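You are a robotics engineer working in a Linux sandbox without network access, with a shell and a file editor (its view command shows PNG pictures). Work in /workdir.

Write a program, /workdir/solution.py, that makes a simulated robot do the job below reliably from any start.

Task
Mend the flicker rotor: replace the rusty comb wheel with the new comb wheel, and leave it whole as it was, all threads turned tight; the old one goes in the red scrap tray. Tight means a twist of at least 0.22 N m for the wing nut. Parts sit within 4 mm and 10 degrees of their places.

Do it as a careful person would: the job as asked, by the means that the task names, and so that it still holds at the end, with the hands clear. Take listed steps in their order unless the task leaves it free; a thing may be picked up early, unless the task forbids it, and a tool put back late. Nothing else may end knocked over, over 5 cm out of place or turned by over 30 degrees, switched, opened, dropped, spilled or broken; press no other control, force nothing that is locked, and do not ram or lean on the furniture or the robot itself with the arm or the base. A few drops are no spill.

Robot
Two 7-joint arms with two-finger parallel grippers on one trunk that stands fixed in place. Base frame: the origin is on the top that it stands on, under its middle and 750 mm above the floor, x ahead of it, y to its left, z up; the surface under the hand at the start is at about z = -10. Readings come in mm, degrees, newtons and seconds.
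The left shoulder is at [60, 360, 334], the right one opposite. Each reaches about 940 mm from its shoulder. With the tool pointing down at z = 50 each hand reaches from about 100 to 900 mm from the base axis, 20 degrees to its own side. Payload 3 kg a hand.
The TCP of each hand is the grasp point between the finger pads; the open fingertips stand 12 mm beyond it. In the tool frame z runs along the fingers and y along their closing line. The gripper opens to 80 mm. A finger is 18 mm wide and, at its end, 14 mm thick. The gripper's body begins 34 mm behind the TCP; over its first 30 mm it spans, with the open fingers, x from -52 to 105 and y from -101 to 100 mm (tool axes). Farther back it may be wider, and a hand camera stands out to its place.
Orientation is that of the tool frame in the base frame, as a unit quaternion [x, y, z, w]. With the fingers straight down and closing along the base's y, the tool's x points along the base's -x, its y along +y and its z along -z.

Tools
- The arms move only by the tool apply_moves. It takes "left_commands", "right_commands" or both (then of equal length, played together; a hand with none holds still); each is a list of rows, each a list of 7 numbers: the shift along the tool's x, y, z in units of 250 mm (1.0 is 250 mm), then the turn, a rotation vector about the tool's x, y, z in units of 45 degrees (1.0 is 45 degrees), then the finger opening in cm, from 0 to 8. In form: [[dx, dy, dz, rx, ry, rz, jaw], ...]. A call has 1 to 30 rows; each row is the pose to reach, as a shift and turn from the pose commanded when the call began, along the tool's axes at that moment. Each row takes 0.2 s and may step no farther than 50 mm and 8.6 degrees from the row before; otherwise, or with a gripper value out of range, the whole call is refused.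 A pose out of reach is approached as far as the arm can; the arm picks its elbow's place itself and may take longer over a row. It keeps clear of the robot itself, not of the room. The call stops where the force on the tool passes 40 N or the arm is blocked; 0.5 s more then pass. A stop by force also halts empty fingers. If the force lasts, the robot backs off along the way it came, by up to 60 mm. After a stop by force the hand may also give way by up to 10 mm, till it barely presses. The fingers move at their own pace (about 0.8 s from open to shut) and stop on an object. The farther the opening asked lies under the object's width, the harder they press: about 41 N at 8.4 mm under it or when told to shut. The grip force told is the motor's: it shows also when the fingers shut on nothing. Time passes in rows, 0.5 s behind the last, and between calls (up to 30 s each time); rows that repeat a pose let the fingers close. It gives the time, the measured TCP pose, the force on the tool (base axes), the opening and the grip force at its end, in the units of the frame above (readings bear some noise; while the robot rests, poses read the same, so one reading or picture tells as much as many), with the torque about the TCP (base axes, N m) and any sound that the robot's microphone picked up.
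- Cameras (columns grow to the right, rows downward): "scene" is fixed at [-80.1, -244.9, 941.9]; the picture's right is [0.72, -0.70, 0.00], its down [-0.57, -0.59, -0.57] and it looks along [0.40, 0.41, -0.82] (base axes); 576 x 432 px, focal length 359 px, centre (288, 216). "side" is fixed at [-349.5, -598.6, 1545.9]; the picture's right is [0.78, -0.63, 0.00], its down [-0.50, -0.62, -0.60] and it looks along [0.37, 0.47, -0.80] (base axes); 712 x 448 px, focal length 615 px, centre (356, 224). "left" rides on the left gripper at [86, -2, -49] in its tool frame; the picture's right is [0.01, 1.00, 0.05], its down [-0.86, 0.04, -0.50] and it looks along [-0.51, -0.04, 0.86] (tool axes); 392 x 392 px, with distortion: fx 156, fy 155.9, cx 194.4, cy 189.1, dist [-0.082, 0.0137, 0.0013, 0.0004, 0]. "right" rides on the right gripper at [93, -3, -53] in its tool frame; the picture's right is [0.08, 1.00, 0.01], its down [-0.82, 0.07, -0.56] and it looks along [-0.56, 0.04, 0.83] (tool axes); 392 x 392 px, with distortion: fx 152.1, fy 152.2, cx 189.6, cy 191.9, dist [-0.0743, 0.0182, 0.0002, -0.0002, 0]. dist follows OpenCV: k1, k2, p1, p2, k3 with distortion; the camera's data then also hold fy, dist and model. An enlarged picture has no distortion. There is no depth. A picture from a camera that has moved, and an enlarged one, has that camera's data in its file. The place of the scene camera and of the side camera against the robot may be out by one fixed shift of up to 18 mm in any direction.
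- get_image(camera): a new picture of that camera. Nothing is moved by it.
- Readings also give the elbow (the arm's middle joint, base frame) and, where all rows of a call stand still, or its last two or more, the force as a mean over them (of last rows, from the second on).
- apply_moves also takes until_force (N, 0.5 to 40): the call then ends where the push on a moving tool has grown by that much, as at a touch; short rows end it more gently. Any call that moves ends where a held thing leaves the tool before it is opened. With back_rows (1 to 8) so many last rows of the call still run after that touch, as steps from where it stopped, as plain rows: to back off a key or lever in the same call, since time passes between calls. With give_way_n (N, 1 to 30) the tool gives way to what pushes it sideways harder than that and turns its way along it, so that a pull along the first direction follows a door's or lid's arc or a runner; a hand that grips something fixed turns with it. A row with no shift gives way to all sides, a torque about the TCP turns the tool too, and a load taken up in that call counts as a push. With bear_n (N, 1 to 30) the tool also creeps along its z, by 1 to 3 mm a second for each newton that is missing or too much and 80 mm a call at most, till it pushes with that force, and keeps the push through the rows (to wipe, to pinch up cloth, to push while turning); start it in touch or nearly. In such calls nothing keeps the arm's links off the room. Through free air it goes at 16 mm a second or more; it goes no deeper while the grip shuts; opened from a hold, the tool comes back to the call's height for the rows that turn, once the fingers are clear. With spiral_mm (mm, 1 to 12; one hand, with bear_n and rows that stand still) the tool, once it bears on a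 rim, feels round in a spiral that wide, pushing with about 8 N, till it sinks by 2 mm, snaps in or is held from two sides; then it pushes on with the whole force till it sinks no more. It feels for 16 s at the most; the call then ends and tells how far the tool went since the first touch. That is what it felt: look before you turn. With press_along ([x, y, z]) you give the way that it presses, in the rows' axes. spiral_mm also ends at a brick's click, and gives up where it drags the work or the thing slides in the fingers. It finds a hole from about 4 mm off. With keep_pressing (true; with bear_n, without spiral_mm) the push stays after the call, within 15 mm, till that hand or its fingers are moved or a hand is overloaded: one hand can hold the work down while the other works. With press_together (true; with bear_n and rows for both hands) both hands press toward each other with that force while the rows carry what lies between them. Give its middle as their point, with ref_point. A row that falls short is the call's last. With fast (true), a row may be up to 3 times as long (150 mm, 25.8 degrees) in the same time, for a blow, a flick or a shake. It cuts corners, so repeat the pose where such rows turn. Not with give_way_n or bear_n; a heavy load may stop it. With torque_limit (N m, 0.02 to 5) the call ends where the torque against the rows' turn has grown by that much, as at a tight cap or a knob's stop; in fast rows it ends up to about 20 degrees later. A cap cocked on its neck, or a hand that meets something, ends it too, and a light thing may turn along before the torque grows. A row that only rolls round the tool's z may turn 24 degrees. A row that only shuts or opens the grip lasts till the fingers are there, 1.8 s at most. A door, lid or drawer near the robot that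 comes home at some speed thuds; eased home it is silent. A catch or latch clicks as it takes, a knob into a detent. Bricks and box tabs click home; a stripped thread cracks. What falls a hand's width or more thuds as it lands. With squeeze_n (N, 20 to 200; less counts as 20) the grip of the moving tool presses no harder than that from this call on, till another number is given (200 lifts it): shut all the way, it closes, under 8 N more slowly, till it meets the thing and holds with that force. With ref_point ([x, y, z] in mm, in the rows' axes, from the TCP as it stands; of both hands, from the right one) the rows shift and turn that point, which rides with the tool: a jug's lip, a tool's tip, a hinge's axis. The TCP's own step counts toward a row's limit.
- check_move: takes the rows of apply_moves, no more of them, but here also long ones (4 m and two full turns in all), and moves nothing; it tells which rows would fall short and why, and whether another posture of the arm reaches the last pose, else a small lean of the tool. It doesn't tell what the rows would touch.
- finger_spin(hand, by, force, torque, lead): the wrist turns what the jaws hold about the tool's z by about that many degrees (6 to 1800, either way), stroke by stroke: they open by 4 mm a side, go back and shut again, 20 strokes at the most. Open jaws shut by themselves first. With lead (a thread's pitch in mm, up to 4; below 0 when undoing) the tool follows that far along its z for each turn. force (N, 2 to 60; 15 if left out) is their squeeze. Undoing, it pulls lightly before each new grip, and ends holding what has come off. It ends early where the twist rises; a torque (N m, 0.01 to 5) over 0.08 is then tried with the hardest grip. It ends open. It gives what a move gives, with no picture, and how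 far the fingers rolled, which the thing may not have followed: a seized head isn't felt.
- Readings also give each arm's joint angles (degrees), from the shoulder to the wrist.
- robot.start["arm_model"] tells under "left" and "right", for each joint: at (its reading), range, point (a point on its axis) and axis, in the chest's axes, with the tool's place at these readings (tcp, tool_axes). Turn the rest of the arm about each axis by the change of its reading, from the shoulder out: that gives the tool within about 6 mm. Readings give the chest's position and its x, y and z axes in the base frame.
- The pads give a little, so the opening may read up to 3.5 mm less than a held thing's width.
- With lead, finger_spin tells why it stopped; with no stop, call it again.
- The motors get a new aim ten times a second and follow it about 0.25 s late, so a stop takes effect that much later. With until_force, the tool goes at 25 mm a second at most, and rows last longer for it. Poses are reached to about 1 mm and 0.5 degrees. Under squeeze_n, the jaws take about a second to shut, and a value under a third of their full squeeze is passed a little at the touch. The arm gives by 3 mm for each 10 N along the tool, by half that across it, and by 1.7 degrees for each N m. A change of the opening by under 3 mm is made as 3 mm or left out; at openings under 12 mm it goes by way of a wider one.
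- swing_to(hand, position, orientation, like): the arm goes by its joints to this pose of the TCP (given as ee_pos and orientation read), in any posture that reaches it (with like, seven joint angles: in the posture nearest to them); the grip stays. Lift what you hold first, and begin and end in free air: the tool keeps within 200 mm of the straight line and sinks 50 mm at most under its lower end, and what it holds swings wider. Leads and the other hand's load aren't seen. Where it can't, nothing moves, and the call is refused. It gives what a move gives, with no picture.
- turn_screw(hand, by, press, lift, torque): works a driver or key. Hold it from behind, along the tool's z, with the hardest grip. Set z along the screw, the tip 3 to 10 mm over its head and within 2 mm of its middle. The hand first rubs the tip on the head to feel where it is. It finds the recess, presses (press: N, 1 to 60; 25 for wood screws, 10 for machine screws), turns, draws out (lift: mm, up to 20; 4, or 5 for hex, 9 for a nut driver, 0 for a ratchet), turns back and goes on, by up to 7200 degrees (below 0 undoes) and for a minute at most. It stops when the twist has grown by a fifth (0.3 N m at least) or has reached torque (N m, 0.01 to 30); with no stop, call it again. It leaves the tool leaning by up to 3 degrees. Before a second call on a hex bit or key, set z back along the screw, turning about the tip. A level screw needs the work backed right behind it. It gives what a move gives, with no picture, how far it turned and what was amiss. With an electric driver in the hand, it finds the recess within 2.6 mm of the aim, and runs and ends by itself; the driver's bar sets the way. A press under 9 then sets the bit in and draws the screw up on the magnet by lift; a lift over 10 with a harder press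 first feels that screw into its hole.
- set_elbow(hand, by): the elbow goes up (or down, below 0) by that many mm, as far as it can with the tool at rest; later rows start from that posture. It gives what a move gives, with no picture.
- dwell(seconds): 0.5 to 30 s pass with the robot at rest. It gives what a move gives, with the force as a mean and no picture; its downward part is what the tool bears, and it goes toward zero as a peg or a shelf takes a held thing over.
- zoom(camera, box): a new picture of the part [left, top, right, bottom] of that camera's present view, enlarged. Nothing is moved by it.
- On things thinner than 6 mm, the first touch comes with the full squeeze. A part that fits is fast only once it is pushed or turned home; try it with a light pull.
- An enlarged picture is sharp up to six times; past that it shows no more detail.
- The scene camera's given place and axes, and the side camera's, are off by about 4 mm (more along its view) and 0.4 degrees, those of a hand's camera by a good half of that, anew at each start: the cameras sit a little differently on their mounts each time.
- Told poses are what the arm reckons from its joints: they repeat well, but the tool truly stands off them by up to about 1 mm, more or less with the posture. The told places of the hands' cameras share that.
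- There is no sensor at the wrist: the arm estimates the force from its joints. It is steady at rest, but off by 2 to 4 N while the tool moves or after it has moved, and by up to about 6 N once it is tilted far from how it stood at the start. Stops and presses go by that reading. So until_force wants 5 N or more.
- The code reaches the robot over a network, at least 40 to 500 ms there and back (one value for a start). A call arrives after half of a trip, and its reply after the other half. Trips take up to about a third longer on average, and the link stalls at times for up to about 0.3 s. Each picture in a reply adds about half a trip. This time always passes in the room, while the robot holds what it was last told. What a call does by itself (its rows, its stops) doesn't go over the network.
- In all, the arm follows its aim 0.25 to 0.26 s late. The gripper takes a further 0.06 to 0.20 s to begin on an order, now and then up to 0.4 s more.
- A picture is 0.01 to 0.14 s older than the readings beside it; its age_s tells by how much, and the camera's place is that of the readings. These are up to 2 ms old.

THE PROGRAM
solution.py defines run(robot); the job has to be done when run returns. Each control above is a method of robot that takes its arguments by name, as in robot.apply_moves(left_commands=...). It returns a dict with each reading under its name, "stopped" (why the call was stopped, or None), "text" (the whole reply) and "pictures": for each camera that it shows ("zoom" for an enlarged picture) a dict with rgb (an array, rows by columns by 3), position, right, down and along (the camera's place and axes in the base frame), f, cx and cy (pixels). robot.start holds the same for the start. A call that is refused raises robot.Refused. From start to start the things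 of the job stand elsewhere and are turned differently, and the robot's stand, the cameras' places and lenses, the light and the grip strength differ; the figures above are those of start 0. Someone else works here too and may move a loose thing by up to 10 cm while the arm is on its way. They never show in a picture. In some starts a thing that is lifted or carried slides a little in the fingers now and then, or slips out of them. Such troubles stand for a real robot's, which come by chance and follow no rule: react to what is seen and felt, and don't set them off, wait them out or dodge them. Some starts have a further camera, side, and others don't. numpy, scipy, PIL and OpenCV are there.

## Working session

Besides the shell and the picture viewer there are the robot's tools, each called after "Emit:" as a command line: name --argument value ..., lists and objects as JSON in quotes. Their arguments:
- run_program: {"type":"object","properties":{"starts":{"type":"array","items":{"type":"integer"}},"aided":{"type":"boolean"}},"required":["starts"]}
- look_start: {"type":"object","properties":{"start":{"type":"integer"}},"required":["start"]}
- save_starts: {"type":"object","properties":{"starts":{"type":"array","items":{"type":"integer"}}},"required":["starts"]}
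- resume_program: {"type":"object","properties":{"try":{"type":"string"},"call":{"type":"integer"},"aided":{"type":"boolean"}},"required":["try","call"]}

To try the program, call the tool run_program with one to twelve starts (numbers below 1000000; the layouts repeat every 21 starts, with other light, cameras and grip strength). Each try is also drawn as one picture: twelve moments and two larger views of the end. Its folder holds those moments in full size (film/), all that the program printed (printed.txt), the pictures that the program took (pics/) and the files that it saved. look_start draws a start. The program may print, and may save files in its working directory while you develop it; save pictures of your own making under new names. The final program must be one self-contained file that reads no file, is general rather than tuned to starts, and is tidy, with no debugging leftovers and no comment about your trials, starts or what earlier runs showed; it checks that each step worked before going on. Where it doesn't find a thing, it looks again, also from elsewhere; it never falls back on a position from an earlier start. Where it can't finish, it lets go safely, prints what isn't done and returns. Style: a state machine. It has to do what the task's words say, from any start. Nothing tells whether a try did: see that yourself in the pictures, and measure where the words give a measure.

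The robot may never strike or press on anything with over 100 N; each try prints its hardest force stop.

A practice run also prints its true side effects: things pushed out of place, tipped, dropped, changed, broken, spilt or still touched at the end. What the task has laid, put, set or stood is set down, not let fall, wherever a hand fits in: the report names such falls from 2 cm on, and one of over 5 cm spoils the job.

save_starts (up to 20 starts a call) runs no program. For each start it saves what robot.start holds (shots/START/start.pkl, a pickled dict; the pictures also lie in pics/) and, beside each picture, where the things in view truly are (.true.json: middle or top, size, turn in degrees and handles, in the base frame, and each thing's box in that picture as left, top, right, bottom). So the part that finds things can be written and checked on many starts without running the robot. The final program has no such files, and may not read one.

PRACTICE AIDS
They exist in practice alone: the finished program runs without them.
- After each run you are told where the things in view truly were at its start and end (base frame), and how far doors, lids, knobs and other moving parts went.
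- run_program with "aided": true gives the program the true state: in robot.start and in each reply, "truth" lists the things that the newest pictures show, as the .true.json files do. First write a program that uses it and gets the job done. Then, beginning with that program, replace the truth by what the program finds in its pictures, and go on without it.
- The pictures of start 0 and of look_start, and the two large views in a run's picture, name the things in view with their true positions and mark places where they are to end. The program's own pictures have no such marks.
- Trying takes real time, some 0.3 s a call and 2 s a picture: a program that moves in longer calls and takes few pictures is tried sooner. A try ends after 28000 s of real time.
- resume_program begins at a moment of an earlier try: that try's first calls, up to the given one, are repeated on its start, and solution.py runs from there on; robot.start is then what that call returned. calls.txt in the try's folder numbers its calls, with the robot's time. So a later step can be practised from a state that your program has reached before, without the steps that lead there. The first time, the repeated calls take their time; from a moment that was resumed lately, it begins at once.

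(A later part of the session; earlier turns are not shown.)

```bash
cd /workdir; mkdir -p dev; cat > dev/truth.py <<'E'
import json,glob,pickle
def things(i):
    seen={}
    for f in sorted(glob.glob(f'/workdir/shots/{i}/pics/*.true.json')):
        for t in json.load(open(f))['things']:
            k=json.dumps({a:b for a,b in t.items() if a!='box'})
            seen[k]=json.loads(k)
    return list(seen.values())
def start(i): return pickle.load(open(f'/workdir/shots/{i}/start.pkl','rb'))
def summary(i):
    T=things(i); o={}
    for t in T:
        n=t['name']
        if n=='comb wheel' and t['centre'][2]<25: n='new'
        o[n]=t
    return o
if __name__=='__main__':
    import sys
    for i in map(int,sys.argv[1:]):
        o=summary(i); s=start(i)
        g=lambda n,k='centre': [int(v) for v in o[n][k]] if n in o else None
        tz=o['new']['foot_top_z'][0] if 'new' in o else o['leaflet']['foot_top_z'][0]
        print(i,'side' in s['pictures'],'tz',tz,'D',o['comb wheel']['size'][0],'rusty',g('rusty comb wheel'),'yaw',o['comb wheel']['yaw'],'new',g('new'),'tray',g('red scrap tray inside','top'),'leaf',g('leaflet'),o['leaflet']['yaw'],'case',g('flicker case'), [n for n in o if n not in('comb wheel','new','rusty comb wheel','red scrap tray inside','red scrap tray','leaflet','flicker case','end disc','wing nut','brass spacer')])
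E
python3 dev/truth.py $(seq 0 19)
python3 -c "
from PIL import Image
W=Image.new('RGB',(576*3,432*3))
for k,i in enumerate(range(1,10)):
    W.paste(Image.open(f'shots/{i}/pics/000_scene.png').resize((576,432)),(576*(k%3),432*(k//3)))
W.save('dev/m.png')
for i in range(20): print(Image.open(f'shots/{i}/pics/000_scene.png').size,Image.open(f'shots/{i}/pics/000_left.png').size,end=';')
"
```

```text
0 True tz -10.0 D 96.0 rusty [299, 188, 82] yaw -87.0 new [331, 344, -2] tray [197, -105, -5] leaf [553, 273, 117] -83.0 case [571, 692, 98] []
1 True tz -3.0 D 96.0 rusty [364, 128, 89] yaw -96.0 new [385, 320, 5] tray [259, -215, 1] leaf [625, 108, 129] -95.0 case None []
2 True tz -5.0 D 98.0 rusty [315, 137, 88] yaw -84.0 new [217, 222, 2] tray [402, -202, -2] leaf [538, 188, 117] -87.0 case [519, 658, 98] []
3 True tz -10.0 D 95.0 rusty [227, 55, 81] yaw -95.0 new [186, 197, -2] tray [294, -257, -6] leaf [527, 88, 126] -95.0 case [526, 518, 89] []
4 True tz -1.0 D 99.0 rusty [354, 39, 95] yaw -98.0 new [189, 219, 7] tray [218, -228, 3] leaf [538, 45, 127] -92.0 case [706, 492, 107] []
5 True tz -8.0 D 98.0 rusty [335, -36, 86] yaw -95.0 new [221, 105, 0] tray [245, -247, -4] leaf [571, -41, 133] -82.0 case None []
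6 True tz -8.0 D 99.0 rusty [316, -33, 86] yaw -76.0 new [243, 166, -1] tray [336, -367, -4] leaf [579, 7, 114] -89.0 case None []
7 True tz -2.0 D 99.0 rusty [233, 149, 93] yaw -81.0 new [77, 209, 5] tray [208, -135, 1] leaf [448, 189, 136] -92.0 case [396, 681, 108] []
8 True tz -10.0 D 93.0 rusty [341, 170, 80] yaw -95.0 new [224, 179, -2] tray [311, -169, -6] leaf [547, 186, 130] -101.0 case None []
9 True tz -10.0 D 93.0 rusty [306, 44, 80] yaw -102.0 new [342, 294, -2] tray [191, -149, -5] leaf [574, 91, 114] -111.0 case [673, 452, 97] []
10 True tz -3.0 D 93.0 rusty [315, -46, 86] yaw -92.0 new [336, 236, 5] tray [270, -299, 1] leaf [547, -145, 129] -94.0 case None []
11 True tz -2.0 D 97.0 rusty [298, 179, 91] yaw -87.0 new [312, 292, 6] tray [259, -202, 2] leaf [541, 162, 131] -88.0 case None []
12 True tz -8.0 D 96.0 rusty [305, 127, 84] yaw -80.0 new [227, 234, 0] tray [488, -221, -4] leaf [582, 169, 129] -81.0 case None []
13 True tz -3.0 D 93.0 rusty [295, 120, 86] yaw -86.0 new [346, 226, 4] tray [271, -226, 1] leaf [574, 127, 133] -89.0 case None []
14 True tz -6.0 D 96.0 rusty [360, 110, 86] yaw -96.0 new [219, 144, 2] tray [251, -186, -2] leaf [636, 80, 117] -105.0 case [704, 630, 92] []
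15 True tz -10.0 D 99.0 rusty [274, -15, 85] yaw -101.0 new [255, 259, -2] tray [190, -218, -6] leaf [529, 59, 120] -109.0 case [638, 472, 99] []
16 True tz -3.0 D 99.0 rusty [281, 82, 92] yaw -93.0 new [359, 341, 5] tray [340, -173, 1] leaf [560, 22, 140] -94.0 case [555, 610, 101] []
17 True tz -7.0 D 93.0 rusty [239, 99, 82] yaw -85.0 new [334, 104, 0] tray [216, -128, -3] leaf [530, 134, 118] -90.0 case None []
18 True tz -8.0 D 97.0 rusty [309, 103, 85] yaw -88.0 new [261, 204, 0] tray [183, -133, -4] leaf [550, 195, 122] -72.0 case [559, 616, 99] []
19 True tz -5.0 D 100.0 rusty [341, 55, 91] yaw -82.0 new [300, 203, 3] tray [262, -192, -1] leaf [598, 98, 120] -78.0 case None []
(576, 432) (392, 392);(576, 432) (392, 392);(576, 432) (392, 392);(576, 432) (392, 392);(576, 432) (392, 392);(576, 432) (392, 392);(576, 432) (392, 392);(576, 432) (392, 392);(576, 432) (392, 392);(576, 432) (392, 392);(576, 432) (392, 392);(576, 432) (392, 392);(576, 432) (392, 392);(576, 432) (392, 392);(576, 432) (392, 392);(576, 432) (392, 392);(576, 432) (392, 392);(576, 432) (392, 392);(576, 432) (392, 392);(576, 432) (392, 392);
```

View /workdir/dev/m.png

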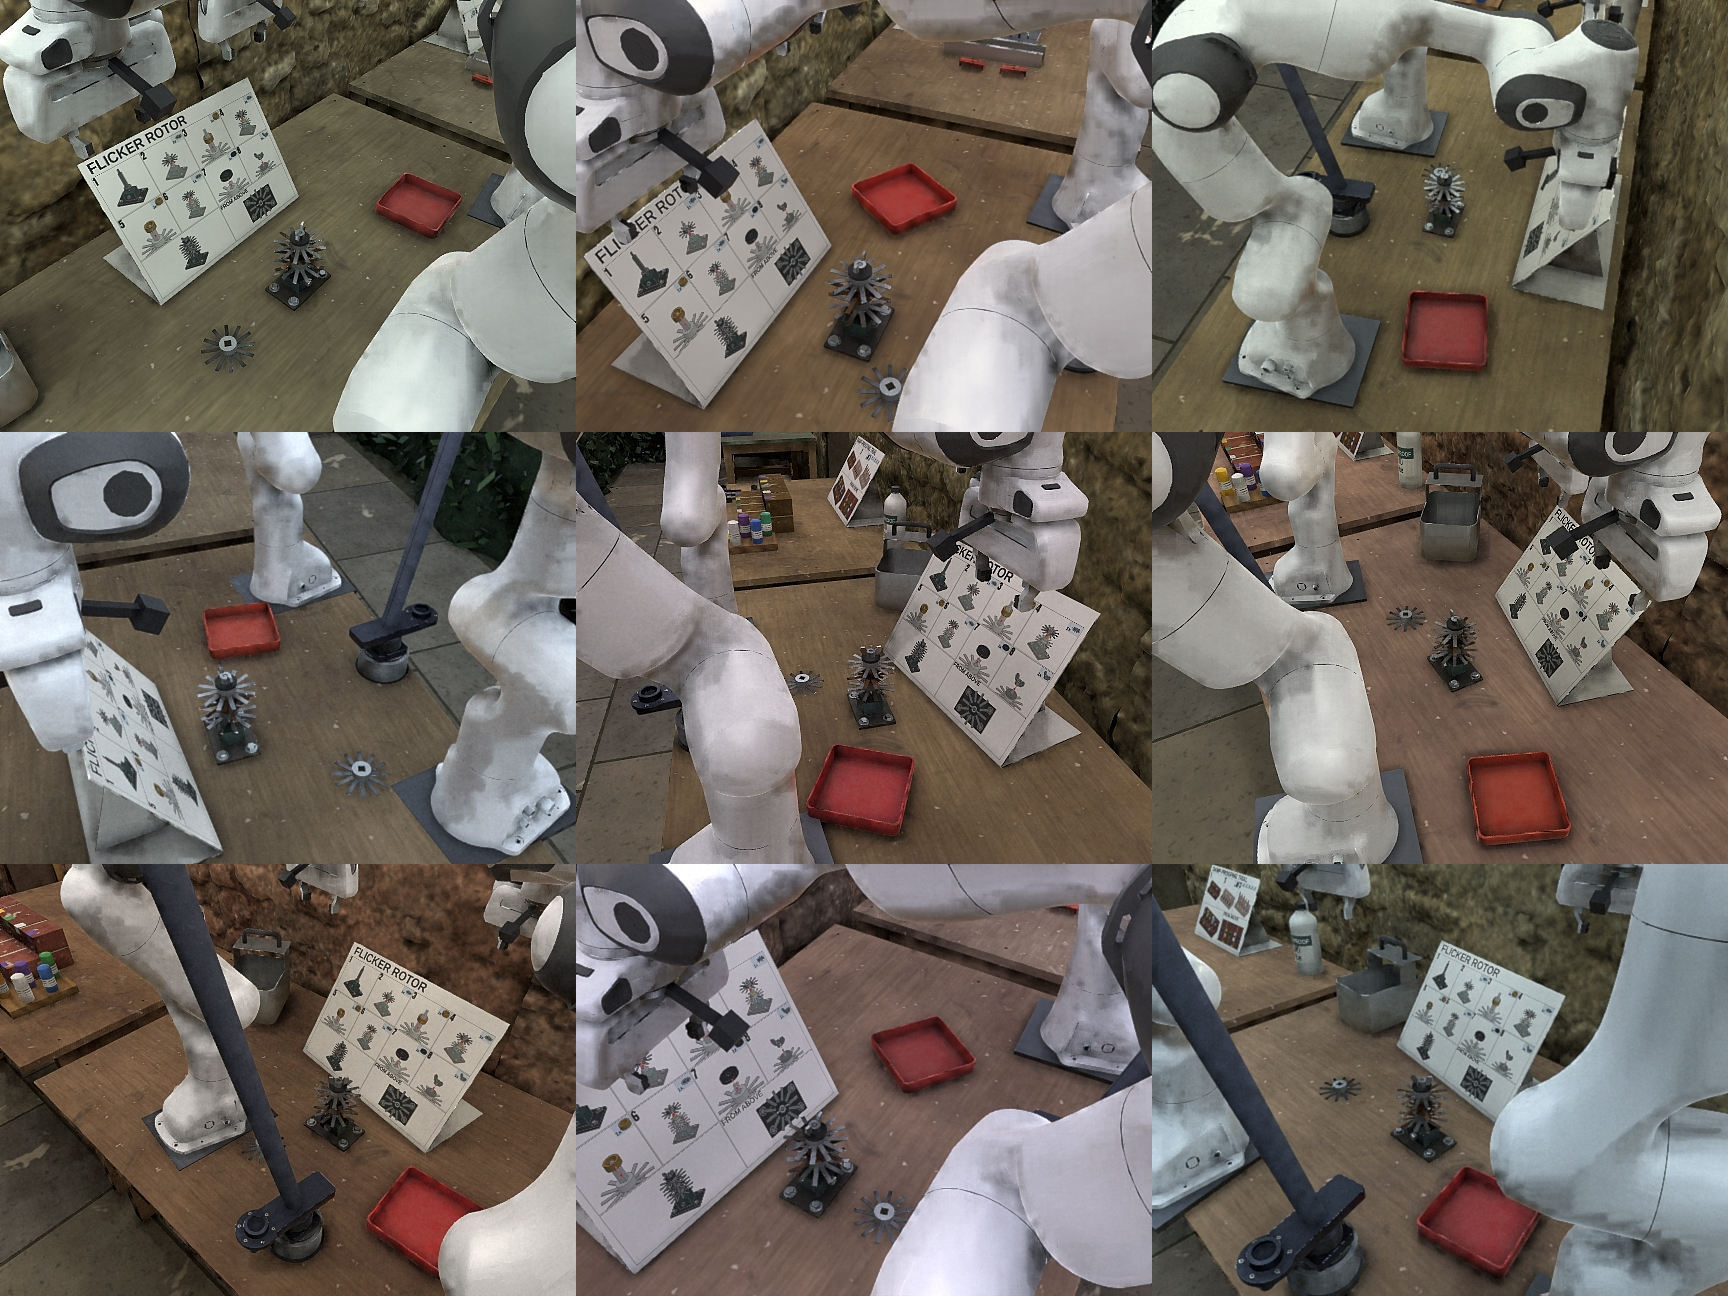

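```bash
cd /workdir; cat > dev/base.py <<'E'
import numpy as np, cv2, pickle
from scipy.spatial.transform import Rotation as Rot
from PIL import Image

def down(yaw, tilt=0.0):
    """tool pointing down; yaw 0: tool x along -x"""
    return Rot.from_euler('z', yaw, degrees=True) * Rot.from_quat([0, 1, 0, 0]) * Rot.from_euler('y', tilt, degrees=True)

def project(p, P):
    P = np.atleast_2d(np.asarray(P, float)) - p['position']
    z = P @ p['along']; x = P @ p['right'] / z; y = P @ p['down'] / z
    if p.get('dist') is not None:
        k1, k2, p1, p2, k3 = p['dist']; r2 = x*x+y*y
        g = 1+k1*r2+k2*r2**2+k3*r2**3
        x, y = x*g+2*p1*x*y+p2*(r2+2*x*x), y*g+p1*(r2+2*y*y)+2*p2*x*y
    return np.stack([p['cx']+p['f']*x, p['cy']+p.get('fy', p['f'])*y], -1)

class Arm:
    def __init__(s, robot, hand):
        s.robot, s.hand = robot, hand; s.r = robot.start; s.jaw = s.r[hand+'_width']
        s.cp = s.pos.copy(); s.cR = s.rot
    @property
    def pos(s): return np.array(s.r[s.hand+'_ee_pos'], float)
    @property
    def rot(s): return Rot.from_quat(s.r[s.hand+'_orientation'])
    def g(s,k): return s.r[s.hand+'_'+k]
    def go(s, p=None, R=None, jaw=None, step=45, hold=0, **kw):
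        p = s.cp if p is None else np.asarray(p, float); R = s.cR if R is None else R
        if jaw is not None: s.jaw = jaw
        d = s.cR.inv().apply(p-s.cp); rv = (s.cR.inv()*R).as_rotvec(degrees=True)
        n = int(max(1, np.ceil(np.linalg.norm(d)/step), np.ceil(np.linalg.norm(rv)/8)))
        rows = [[*(d*k/n/250), *(rv*k/n/45), s.jaw/10] for k in range(1, n+1)]
        rows += [rows[-1]]*hold
        s.r = s.robot.apply_moves(**{s.hand+'_commands': [[float(v) for v in r] for r in rows]}, **kw)
        if s.r['stopped'] or 'bear_n' in kw: s.cp, s.cR = s.pos, s.rot
        else: s.cp, s.cR = p.copy(), R
        print('go', np.round(p,1), '->', s.pos, 'F', s.g('ft_force'), 'T', s.g('ft_torque'), 'w', s.g('width'), s.g('finger_force'), s.r['stopped'], list(s.r['pictures']))
        return s.r
def save(name, p):
    pickle.dump(p, open(name+'.pkl', 'wb')); Image.fromarray(p['rgb']).save(name+'.png')
def zoom_at(robot, cam, p, P, half_mm, name):
    uv = project(p, P)[0]; d = (np.asarray(P)-p['position'])@p['along']; h = half_mm*p['f']/d
    H, W = p['rgb'].shape[:2]
    box = [int(max(0, uv[0]-h)), int(max(0, uv[1]-h)), int(min(W, uv[0]+h)), int(min(H, uv[1]+h))]
    r = robot.zoom(camera=cam, box=box); z = r['pictures']['zoom']
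    print(name, box, z['rgb'].shape, {k: v for k, v in z.items() if k != 'rgb'})
    save(name, z); return z
E
cat dev/base.py > solution.py; cat >> solution.py <<'E'
def run(robot):
    T = robot.start['truth']
    print(T)
    get = lambda n: [t for t in T if t['name'] == n]
    sc = robot.start['pictures']['scene']
    c = np.array(get('rusty comb wheel')[0]['centre'])
    new = np.array([t for t in get('comb wheel') if t['centre'][2] < 25][0]['centre'])
    zoom_at(robot, 'scene', sc, get('leaflet')[0]['centre'], 240, 'leaf')
    zoom_at(robot, 'scene', sc, c, 100, 'rotor_scene')
    A = Arm(robot, 'left')
    r = A.go([c[0], c[1], 300], down(0))
    print(r['text'])
    r = robot.get_image(camera='left'); print(r['text']); p = r['pictures']['left']; save('l0', p)
    zoom_at(robot, 'left', p, get('leaflet')[0]['centre'], 230, 'leaf2')
    A.go([c[0], c[1], c[2]+100], down(0))
    p = robot.get_image(camera='left')['pictures']['left']; save('l1', p)
    zoom_at(robot, 'left', p, c, 90, 'rot1')
    zoom_at(robot, 'left', p, c+[0,0,45], 35, 'rot1b')
    A.go([c[0]-60, c[1]+80, c[2]+20], down(-53, -30))
    p = robot.get_image(camera='left')['pictures']['left']; save('l2', p)
    zoom_at(robot, 'left', p, c, 90, 'rot2')
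    zoom_at(robot, 'left', p, c+[0,0,40], 40, 'rot2b')
    A.go([new[0], new[1], 200], down(0))
    A.go([new[0], new[1], 60], down(0))
    p = robot.get_image(camera='left')['pictures']['left']; save('l3', p)
    zoom_at(robot, 'left', p, new, 60, 'new')
    zoom_at(robot, 'left', p, new, 25, 'newb')
E
```

```text
(no output)
```

Emit:
run_program --starts '[1]' --aided true

```text
start 1: the program ran to its end; ended at 17 s after 18 calls; force stops 0; side effects: none; picture: runs/002_start1/film.png
truly, at the start (base frame, mm): comb wheel middle [364.0, 128.0, 62.0], turned -96.0 degrees; comb wheel middle [385.0, 320.0, 5.0], turned -135.0 degrees; comb wheel middle [364.0, 128.0, 116.0], turned -96.0 degrees; end disc middle [364.0, 128.0, 127.0], turned -96.0 degrees; wing nut middle [364.0, 128.0, 140.0], turned 108.0 degrees; rusty comb wheel middle [364.0, 128.0, 89.0], turned -96.0 degrees; red scrap tray inside top [259.0, -215.0, 1.0], turned -93.0 degrees; leaflet middle [625.0, 108.0, 129.0], turned -95.0 degrees
truly, at the end (base frame, mm): comb wheel middle [364.0, 128.0, 62.0], turned -96.0 degrees; comb wheel middle [385.0, 320.0, 5.0], turned -135.0 degrees; comb wheel middle [364.0, 128.0, 116.0], turned -96.0 degrees; end disc middle [364.0, 128.0, 127.0], turned -96.0 degrees; wing nut middle [364.0, 128.0, 140.0], turned 108.0 degrees; rusty comb wheel middle [364.0, 128.0, 89.0], turned -96.0 degrees; red scrap tray inside top [259.0, -215.0, 1.0], turned -93.0 degrees; leaflet middle [625.0, 108.0, 129.0], turned -95.0 degrees; flicker case middle [675.0, 618.0, 99.0], turned -102.0 degrees
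ht_elbow: [195.9, -285.1, 620.8]
left joints allow a turn about the tool's z of: [290.0, -120.0]
chest position: [-0.1, -0.0, 333.9]
chest axes: [[1.0, 0.0, 0.0], [0.0, 1.0, 0.0], [0.0, 0.0, 1.0]]
taken
leaf2 [88, 169, 301, 382] (392, 392, 3) {'position': array([273.4, 123.6, 350.7]), 'right': array([-0.0423,  0.9976, -0.0551]), 'down': array([0.8276, 0.0657, 0.5575]), 'along': array([ 0.5597, -0.0221, -0.8284]), 'f': 283.4, 'cx': 212.6, 'cy': 54.1, 'age_s': 0.041}
go [364. 128. 189.] -> [363.9 127.5 189.6] F [1.0, -0.7, 1.1] T [-0.09, -0.02, 0.08] w 80.0 0.0 None []
rot1 [122, 100, 303, 281] (392, 392, 3) {'position': array([273.9, 123. , 239.9]), 'right': array([-0.0423,  0.9976, -0.0548]), 'down': array([0.8276, 0.0657, 0.5574]), 'along': array([ 0.5596, -0.0219, -0.8285]), 'f': 358.7, 'cx': 174.6, 'cy': 217.8, 'age_s': 0.05}
rot1b [167, 175, 256, 264] (392, 392, 3) {'position': array([273.8, 123. , 240. ]), 'right': array([-0.0423,  0.9976, -0.0548]), 'down': array([0.8277, 0.0657, 0.5574]), 'along': array([ 0.5596, -0.0219, -0.8285]), 'f': 761.7, 'cx': 158.8, 'cy': 109.2, 'age_s': 0.042}
go [304. 208. 109.] -> [303.6 207.7 108.8] F [2.2, -1.2, 0.0] T [0.05, 0.22, 0.04] w 80.0 0.0 None []
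rot2 [123, 183, 290, 349] (392, 392, 3) {'position': array([237.8, 287.5, 108.6]), 'right': array([ 0.7905,  0.6087, -0.0676]), 'down': array([ 0.3183, -0.3141,  0.8945]), 'along': array([ 0.5232, -0.7286, -0.442 ]), 'f': 376.2, 'cx': 187.9, 'cy': 39.4, 'age_s': 0.043}
rot2b [163, 265, 245, 347] (392, 392, 3) {'position': array([237.8, 287.5, 108.6]), 'right': array([ 0.7905,  0.6088, -0.0676]), 'down': array([ 0.3184, -0.3141,  0.8944]), 'along': array([ 0.5232, -0.7285, -0.4421]), 'f': 744.0, 'cx': 192.2, 'cy': -277.9, 'age_s': 0.047}
go [385. 320. 200.] -> [369.4 298.9 181.2] F [1.1, 0.0, -0.5] T [0.09, -0.09, 0.12] w 80.0 0.1 None []
go [385. 320.  60.] -> [382.4 291.1  41.8] F [1.3, -0.1, 0.0] T [-0.13, 0.09, 0.08] w 80.0 0.0 None []
new [166, 144, 345, 324] (392, 392, 3) {'position': array([288.7, 304.8,  84.1]), 'right': array([ 0.1375,  0.986 , -0.095 ]), 'down': array([ 0.7705, -0.0461,  0.6357]), 'along': array([ 0.6224, -0.1606, -0.7661]), 'f': 346.4, 'cx': 78.5, 'cy': 119.0, 'age_s': 0.045}
newb [218, 197, 293, 271] (392, 392, 3) {'position': array([288.7, 304.8,  84.1]), 'right': array([ 0.1375,  0.986 , -0.095 ]), 'down': array([ 0.7705, -0.0462,  0.6358]), 'along': array([ 0.6224, -0.1606, -0.7661]), 'f': 876.4, 'cx': -73.8, 'cy': 19.7, 'age_s': 0.046}
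```

```bash
cd /workdir/runs/002_start1; ls . *; cat calls.txt | cut -c1-250; sed -n 1,60p printed.txt | cut -c1-400
cat > /workdir/dev/mont.py <<'E'
import sys
from PIL import Image, ImageDraw
def mont(files,out='/workdir/dev/m.png',cols=3,sz=588):
    n=len(files); rows=(n+cols-1)//cols
    W=Image.new('RGB',(sz*cols,sz*rows))
    for k,f in enumerate(files):
        im=Image.open(f).convert('RGB') if isinstance(f,str) else Image.fromarray(f)
        s=sz/max(im.size); im=im.resize((int(im.size[0]*s),int(im.size[1]*s)),Image.BICUBIC)
        if isinstance(f,str): ImageDraw.Draw(im).text((3,3),f[-40:],fill=(255,255,0))
        W.paste(im,(sz*(k%cols),sz*(k//cols)))
    W.save(out)
if __name__=='__main__':
    mont(sys.argv[3:],cols=int(sys.argv[1]),sz=int(sys.argv[2]))
E
python3 /workdir/dev/mont.py 3 588 leaf.png leaf2.png rotor_scene.png l1.png rot1.png rot1b.png rot2.png rot2b.png new.png
```

```text
calls.txt
film.png
l0.pkl
l0.png
l1.pkl
l1.png
l2.pkl
l2.png
l3.pkl
l3.png
leaf.pkl
leaf.png
leaf2.pkl
leaf2.png
new.pkl
new.png
newb.pkl
newb.png
printed.txt
rot1.pkl
rot1.png
rot1b.pkl
rot1b.png
rot2.pkl
rot2.png
rot2b.pkl
rot2b.png
rotor_scene.pkl
rotor_scene.png
solution.py

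.:
calls.txt
film
film.png
l0.pkl
l0.png
l1.pkl
l1.png
l2.pkl
l2.png
l3.pkl
l3.png
leaf.pkl
leaf.png
leaf2.pkl
leaf2.png
new.pkl
new.png
newb.pkl
newb.png
pics
printed.txt
rot1.pkl
rot1.png
rot1b.pkl
rot1b.png
rot2.pkl
rot2.png
rot2b.pkl
rot2b.png
rotor_scene.pkl
rotor_scene.png
solution.py

film:
00_0s.png
01_0s.png
02_5s.png
03_5s.png
04_5s.png
05_5s.png
06_14s.png
07_14s.png
08_14s.png
09_14s.png
10_17s.png
11_17s.png

pics:
000_left.json
000_left.png
000_right.json
000_right.png
000_scene.json
000_scene.png
000_side.json
000_side.png
001_zoom.json
001_zoom.png
002_zoom.json
002_zoom.png
004_left.json
004_left.png
005_zoom.json
005_zoom.png
008_left.json
008_left.png
009_zoom.json
009_zoom.png
010_zoom.json
010_zoom.png
012_left.json
012_left.png
013_zoom.json
013_zoom.png
014_zoom.json
014_zoom.png
018_left.json
018_left.png
019_zoom.json
019_zoom.png
020_zoom.json
020_zoom.png
1 0.1 s zoom
2 0.6 s zoom
3 3.0 s apply_moves
4 3.2 s get_image
5 3.6 s zoom
6 5.1 s apply_moves
7 5.3 s get_image
8 5.7 s zoom
9 6.1 s zoom
10 9.1 s apply_moves
11 9.3 s get_image
12 9.7 s zoom
13 10.0 s zoom
14 13.6 s apply_moves
15 15.3 s apply_moves
16 15.5 s get_image
17 15.9 s zoom
18 16.3 s zoom
[{'name': 'comb wheel', 'centre': [364.0, 128.0, 62.0], 'size': [96.0, 96.0, 15.0], 'yaw': -96.0, 'tilt': 0, 'foot_top_z': [55.0, 70.0]}, {'name': 'comb wheel', 'centre': [385.0, 320.0, 5.0], 'size': [96.0, 96.0, 15.0], 'yaw': -135.0, 'tilt': 0, 'foot_top_z': [-3.0, 12.0]}, {'name': 'comb wheel', 'centre': [364.0, 128.0, 116.0], 'size': [96.0, 96.0, 15.0], 'yaw': -96.0, 'tilt': 0, 'foot_top_z': [1
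leaf [82, 60, 315, 293] (432, 576, 3) {'position': array([ 31.8, 641. , 743.2]), 'right': array([-0.8219, -0.5696,  0.    ]), 'down': array([-0.3887,  0.5608, -0.7311]), 'along': array([ 0.4164, -0.6009, -0.6823]), 'f': 886.6, 'cx': 453.9, 'cy': 289.2, 'age_s': 0.095}
rotor_scene [244, 195, 351, 302] (432, 576, 3) {'position': array([ 31.8, 641. , 743.2]), 'right': array([-0.8219, -0.5696,  0.    ]), 'down': array([-0.3887,  0.5608, -0.7311]), 'along': array([ 0.4164, -0.6009, -0.6823]), 'f': 1930.6, 'cx': 249.6, 'cy': 84.8, 'age_s': 0.107}
go [364. 128. 300.] -> [363.4 127.7 299.1] F [1.5, 0.9, 1.5] T [-0.07, 0.23, 0.25] w 80.0 0.1 None []
time_s: 3.0
left_ee_pos: [363.4, 127.7, 299.1]
left_orientation: [-0.001, 1.0, 0.001, 0.0]
left_ft_force: [1.5, 0.9, 1.5]
left_ft_torque: [-0.07, 0.23, 0.25]
left_width: 80.0
left_finger_force: 0.1
left_joint angles: [14.8, -29.1, 22.0, 150.9, 12.4, 57.0, 27.5]
left_elbow: [-32.0, 352.0, 647.1]
right_ee_pos: [606.1, -38.5, 371.2]
right_orientation: [-0.001, 1.0, 0.0, 0.0]
right_ft_force: [0.2, 0.2, -0.2]
right_ft_torque: [-0.02, 0.04, -0.04]
right_width: 80.0
right_finger_force: 0.1
right_joint angles: [26.6, 13.8, 4.4, 94.7, -1.1, 71.6, 31.1]
right_elbow: [195.9, -285.1, 620.8]
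left joints allow a turn about the tool's z of: [290.0, -120.0]
chest position: [-0.1, -0.0, 333.9]
chest axes: [[1.0, 0.0, 0.0], [0.0, 1.0, 0.0], [0.0, 0.0, 1.0]]
taken
leaf2 [88, 169, 301, 382] (392, 392, 3) {'position': array([273.4, 123.6, 350.7]), 'right': array([-0.0423,  0.9976, -0.0551]), 'down': array([0.8276, 0.0657, 0.5575]), 'along': array([ 0.5597, -0.0221, -0.8284]), 'f': 283.4, 'cx': 212.6, 'cy': 54.1, 'age_s': 0.041}
go [364. 128. 189.] -> [363.9 127.5 189.6] F [1.0, -0.7, 1.1] T [-0.09, -0.02, 0.08] w 80.0 0.0 None []
rot1 [122, 100, 303, 281] (392, 392, 3) {'position': array([273.9, 123. , 239.9]), 'right': array([-0.0423,  0.9976, -0.0548]), 'down': array([0.8276, 0.0657, 0.5574]), 'along': array([ 0.5596, -0.0219, -0.8285]), 'f': 358.7, 'cx': 174.6, 'cy': 217.8, 'age_s': 0.05}
rot1b [167, 175, 256, 264] (392, 392, 3) {'position': array([273.8, 123. , 240. ]), 'right': array([-0.0423,  0.9976, -0.0548]), 'down': array([0.8277, 0.0657, 0.5574]), 'along': array([ 0.5596, -0.0219, -0.8285]), 'f': 761.7, 'cx': 158.8, 'cy': 109.2, 'age_s': 0.042}
go [304. 208. 109.] -> [303.6 207.7 108.8] F [2.2, -1.2, 0.0] T [0.05, 0.22, 0.04] w 80.0 0.0 None []
rot2 [123, 183, 290, 349] (392, 392, 3) {'position': array([237.8, 287.5, 108.6]), 'right': array([ 0.7905,  0.6087, -0.0676]), 'down': array([ 0.3183, -0.3141,  0.8945]), 'along': array([ 0.5232, -0.7286, -0.442 ]), 'f': 376.2, 'cx': 187.9, 'cy': 39.4, 'age_s': 0.043}
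rot2b [163, 265, 245, 347] (392, 392, 3) {'position': array([237.8, 287.5, 108.6]), 'right': array([ 0.7905,  0.6088, -0.0676]), 'down': array([ 0.3184, -0.3141,  0.8944]), 'along': array([ 0.5232, -0.7285, -0.4421]), 'f': 744.0, 'cx': 192.2, 'cy': -277.9, 'age_s': 0.047}
go [385. 320. 200.] -> [369.4 298.9 181.2] F [1.1, 0.0, -0.5] T [0.09, -0.09, 0.12] w 80.0 0.1 None []
go [385. 320.  60.] -> [382.4 291.1  41.8] F [1.3, -0.1, 0.0] T [-0.13, 0.09, 0.08] w 80.0 0.0 None []
new [166, 144, 345, 324] (392, 392, 3) {'position': array([288.7, 304.8,  84.1]), 'right': array([ 0.1375,  0.986 , -0.095 ]), 'down': array([ 0.7705, -0.0461,  0.6357]), 'along': array([ 0.6224, -0.1606, -0.7661]), 'f': 346.4, 'cx': 78.5, 'cy': 119.0, 'age_s': 0.045}
newb [218, 197, 293, 271] (392, 392, 3) {'position': array([288.7, 304.8,  84.1]), 'right': array([ 0.1375,  0.986 , -0.095 ]), 'down': array([ 0.7705, -0.0462,  0.6358]), 'along': array([ 0.6224, -0.1606, -0.7661]), 'f': 876.4, 'cx': -73.8, 'cy': 19.7, 'age_s': 0.046}
```

View /workdir/dev/m.png

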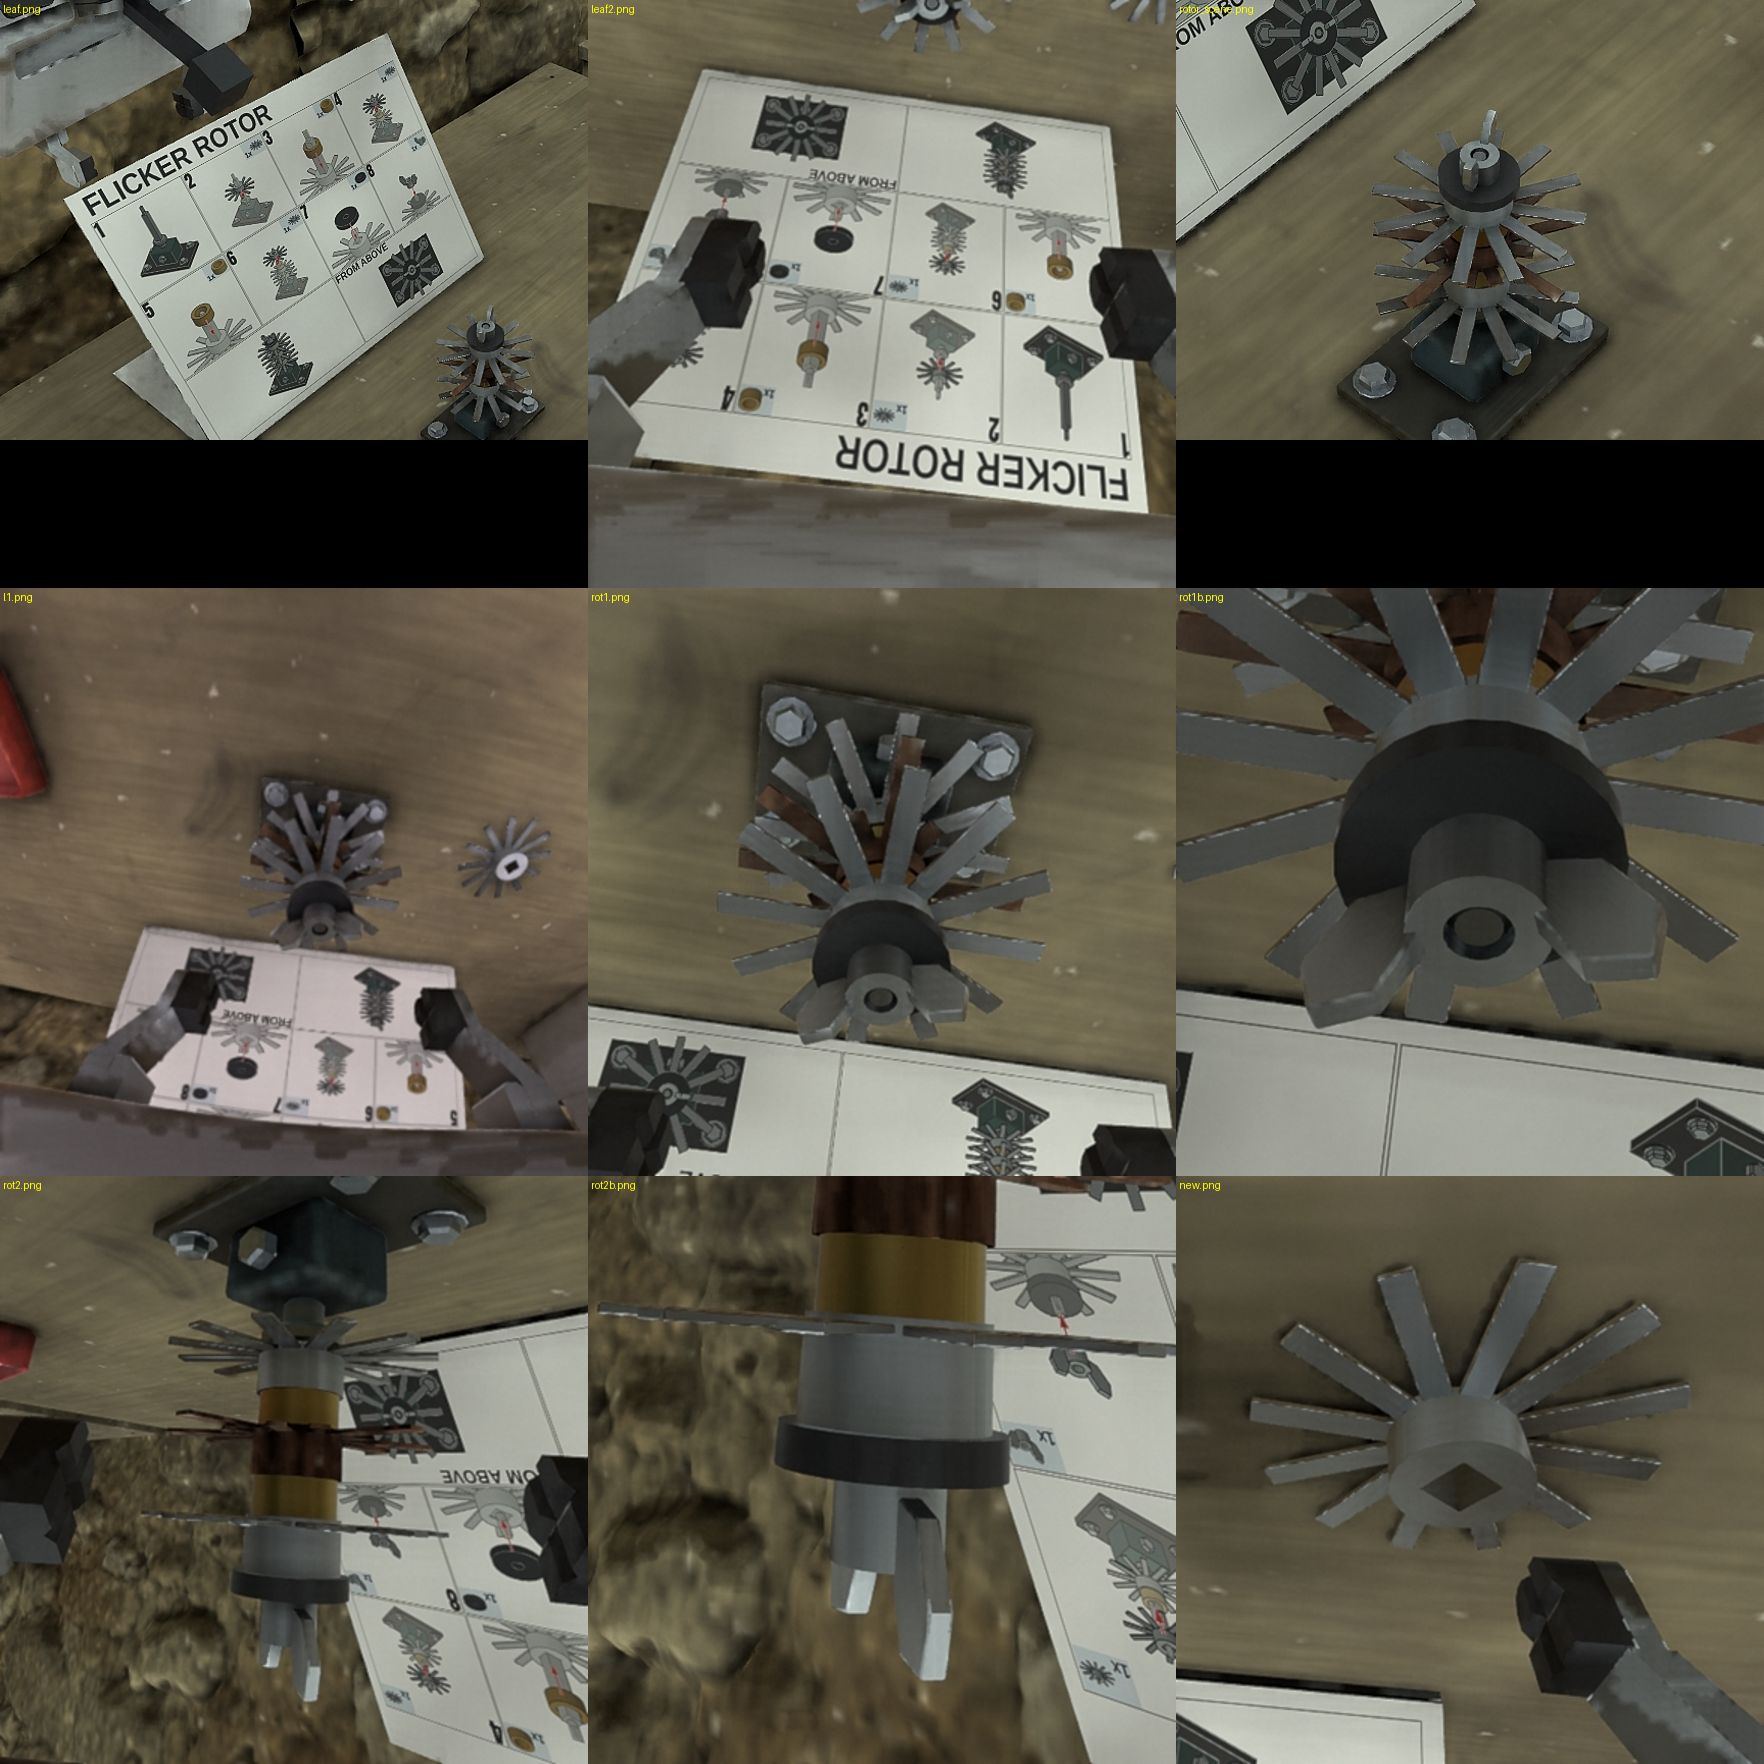

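```bash
cd /workdir; python3 - <<'E'
s=open('dev/base.py').read()
a=s.index('class Arm:'); b=s.index('def save(')
s=s[:a]+'''class Arm:
    last = None
    def __init__(s, robot, hand):
        s.robot, s.hand = robot, hand; Arm.last = robot.start; s.jaw = s.g('width')
    @property
    def pos(s): return np.array(s.g('ee_pos'), float)
    @property
    def rot(s): return Rot.from_quat(s.g('orientation'))
    @property
    def yaw(s):
        x = s.rot.apply([-1,0,0]); return np.degrees(np.arctan2(x[1], x[0]))
    def g(s,k): return Arm.last[s.hand+'_'+k]
    def show(s, tag):
        r = Arm.last
        extra = [l for l in r['text'].split('\\n') if not l.startswith(('left','right','chest','time_s'))]
        print(tag, '| t', r['time_s'], s.pos, 'yaw %.1f' % s.yaw, 'z', np.round(s.rot.apply([0,0,1])[:2]*57.3,2), 'F', s.g('ft_force'), 'T', s.g('ft_torque'), 'w', s.g('width'), s.g('finger_force'), 'j7', s.g('joint angles')[6], r['stopped'], extra)
    def rows(s, rows, tag='', **kw):
        Arm.last = s.robot.apply_moves(**{s.hand+'_commands': [[float(v) for v in [*(np.array(r[:3])/250), *(np.array(r[3:6])/45), r[6]/10]] for r in rows]}, **kw)
        s.show(tag); return Arm.last
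    def go(s, p=None, R=None, jaw=None, step=45, hold=0, **kw):
        p = s.pos if p is None else np.asarray(p, float); R = s.rot if R is None else R
        if jaw is not None: s.jaw = jaw
        d = s.rot.inv().apply(p-s.pos); rv = (s.rot.inv()*R).as_rotvec(degrees=True)
        n = int(max(1, np.ceil(np.linalg.norm(d)/step), np.ceil(np.linalg.norm(rv)/8)))
        rows = [[*(d*k/n), *(rv*k/n), s.jaw] for k in range(1, n+1)]
        rows += [rows[-1]]*hold
        return s.rows(rows, 'go %s' % np.round(p,1), **kw)
    def grip(s, jaw, **kw):
        s.jaw = jaw; return s.rows([[0,0,0,0,0,0,jaw]], 'grip %s' % jaw, **kw)
    def roll(s, by, dz=0, step=23, **kw):
        n = int(np.ceil(abs(by)/step))
        return s.rows([[0,0,dz*k/n,0,0,by*k/n,s.jaw] for k in range(1,n+1)], 'roll %s' % by, **kw)
'''+s[b:]
s=s.replace("    print(name, box, z['rgb'].shape, {k: v for k, v in z.items() if k != 'rgb'})\n","")
s+='''
def snap(robot, A, name, P=None, half=None):
    r = robot.get_image(camera=A.hand); p = r['pictures'][A.hand]; save(name, p)
    if P is not None: zoom_at(robot, A.hand, p, P, half, name+'z')
    return r
def tr(r, name):
    print('   truth', [(t['centre'], t['yaw'], t['tilt'], t['foot_top_z']) for t in r.get('truth', []) if t['name'] == name])
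'''
open('dev/base.py','w').write(s)
E
cat dev/base.py > solution.py; cat >> solution.py <<'E'
def run(robot):
    T = robot.start['truth']
    get = lambda n: [t for t in T if t['name'] == n]
    nut = get('wing nut')[0]; c = np.array(nut['centre']); zf = nut['foot_top_z'][0]
    L = Arm(robot, 'left'); A = Arm(robot, 'right')
    L.go([400, 560, 430])
    yaw = (nut['yaw'] + 90) % 180 - 90 + 180
    A.go([c[0], c[1], 330], down(yaw))
    print(A.g('joint angles'))
    tgt = [c[0], c[1], zf+50]
    A.go(tgt, down(yaw), jaw=60)
    for i in range(3): A.go(tgt, down(yaw))
    Arm.last = robot.dwell(seconds=1); A.show('dwell')
    tgt = [c[0], c[1], zf+14]
    for i in range(3): A.go(tgt, down(yaw), step=15)
    snap(robot, A, 'a', c, 40)
    for k in range(8):
        A.grip(0)
        if k == 0: snap(robot, A, 'b', c, 40)
        A.roll(-180)
        tr(robot.get_image(camera='right'), 'wing nut')
        z0 = A.pos[2]
        r = A.rows([[0,0,-2*i,0,0,0,0] for i in range(1,5)], 'pull', until_force=8)
        if not r['stopped'] and A.pos[2] > z0+6: break
        A.grip(60)
        A.roll(180)
        A.go([c[0], c[1], zf+14+k*1.0+1], down(yaw))
    snap(robot, A, 'c', c, 40)
E
```

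```text
(no output)
```

Emit:
run_program --starts '[1]' --aided true

```text
start 1: the program ran to its end; ended at 100 s after 72 calls; force stops 0; side effects: the hand isn't clear of rotor disc; rotor nut was turned back after it was tightened; picture: runs/003_start1/film.png
truly, at the start (base frame, mm): comb wheel middle [364.0, 128.0, 62.0], turned -96.0 degrees; comb wheel middle [385.0, 320.0, 5.0], turned -135.0 degrees; comb wheel middle [364.0, 128.0, 116.0], turned -96.0 degrees; end disc middle [364.0, 128.0, 127.0], turned -96.0 degrees; wing nut middle [364.0, 128.0, 140.0], turned 108.0 degrees; rusty comb wheel middle [364.0, 128.0, 89.0], turned -96.0 degrees; red scrap tray inside top [259.0, -215.0, 1.0], turned -93.0 degrees; leaflet middle [625.0, 108.0, 129.0], turned -95.0 degrees
truly, at the end (base frame, mm): comb wheel middle [364.0, 128.0, 62.0], turned -96.0 degrees; comb wheel middle [385.0, 320.0, 5.0], turned -135.0 degrees; brass spacer middle [364.0, 128.0, 103.0], turned -96.0 degrees; comb wheel middle [364.0, 128.0, 116.0], turned -96.0 degrees; end disc middle [364.0, 128.0, 127.0], turned -96.0 degrees; wing nut middle [364.0, 128.0, 145.0], turned 105.0 degrees; rusty comb wheel middle [364.0, 128.0, 89.0], turned -96.0 degrees; red scrap tray inside top [259.0, -215.0, 1.0], turned -93.0 degrees; leaflet middle [625.0, 108.0, 129.0], turned -95.0 degrees; red scrap tray middle [259.0, -215.0, 12.0], turned -93.0 degrees
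28. 150.] | t 79.2 [363.6 128.5 149.9] yaw 108.8 z [0.2  0.28] F [-0.5, -1.0, 3.2] T [0.07, 0.11, -0.09] w 59.7 0.1 j7 -40.5 None []
grip 0 | t 80.5 [363.8 128.6 149.8] yaw 108.8 z [0.2  0.28] F [0.1, -0.8, 3.3] T [0.14, 0.11, -0.1] w 16.2 35.3 j7 -40.5 None []
roll -180 | t 82.8 [364.  128.  150.5] yaw -71.2 z [0.11 0.35] F [0.3, -3.0, 4.7] T [0.35, 0.28, -0.11] w 16.2 35.0 j7 -204.7 None []
   truth [([364.0, 128.0, 144.0], -74.0, 0, [134.0, 155.0])]
pull | t 84.5 [364.  128.  150.5] yaw -71.2 z [0.11 0.35] F [0.7, -2.1, 2.3] T [0.34, 0.23, -0.14] w 16.2 35.0 j7 -204.7 stopped in row 3 (right hand): the force on the tool changed by as much as was asked; the commanded pose now lies on the row's line, as far along as the tool got ["stopped in row 3 (right hand): the force on the tool changed by as much as was asked; the commanded pose now lies on the row's line, as far along as the tool got"]
grip 60 | t 85.8 [363.9 128.  150.4] yaw -71.2 z [0.11 0.35] F [0.4, -2.2, 2.3] T [0.33, 0.23, -0.15] w 59.5 0.2 j7 -204.7 None []
roll 180 | t 88.1 [363.5 128.8 151.2] yaw 108.2 z [0.02 0.41] F [-0.2, 0.7, 2.1] T [-0.06, 0.13, -0.09] w 59.5 0.1 j7 -40.1 None []
go [364. 128. 151.] | t 89.0 [364.5 127.7 150.6] yaw 108.7 z [ 0.41 -0.01] F [-0.1, 0.6, 1.4] T [0.06, 0.17, -0.03] w 59.5 0.0 j7 -40.1 None []
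grip 0 | t 90.5 [364.2 127.7 150.5] yaw 108.3 z [ 0.35 -0.11] F [-1.0, 0.4, 2.6] T [-0.02, 0.23, -0.06] w 16.2 34.5 j7 -39.7 None []
roll -180 | t 92.8 [363.8 129.  151.4] yaw -71.2 z [0.29 0.21] F [-2.8, 1.7, 2.9] T [-0.14, 0.08, -0.06] w 16.2 35.0 j7 -204.6 None []
   truth [([364.0, 128.0, 145.0], 106.0, 0, [134.0, 156.0])]
pull | t 94.4 [363.8 129.  151.4] yaw -71.0 z [0.29 0.21] F [-2.4, 3.4, 1.3] T [-0.09, 0.02, -0.1] w 16.2 35.0 j7 -204.7 stopped in row 3 (right hand): the force on the tool changed by as much as was asked; the commanded pose now lies on the row's line, as far along as the tool got ["stopped in row 3 (right hand): the force on the tool changed by as much as was asked; the commanded pose now lies on the row's line, as far along as the tool got"]
grip 60 | t 95.7 [364.7 127.8 151.2] yaw -71.4 z [0.16 0.03] F [-0.8, -0.1, 1.3] T [0.01, 0.03, -0.08] w 60.5 0.0 j7 -204.7 None []
roll 180 | t 98.1 [364.  127.4 151.5] yaw 108.0 z [ 0.03 -0.16] F [-0.8, 0.7, 2.4] T [-0.02, 0.14, 0.09] w 60.5 0.1 j7 -39.7 None []
go [364. 128. 152.] | t 99.0 [364.1 127.4 151.7] yaw 108.3 z [ 0.09 -0.07] F [-0.8, 0.7, 2.4] T [-0.02, 0.14, 0.09] w 60.5 0.0 j7 -40.0 None []
```

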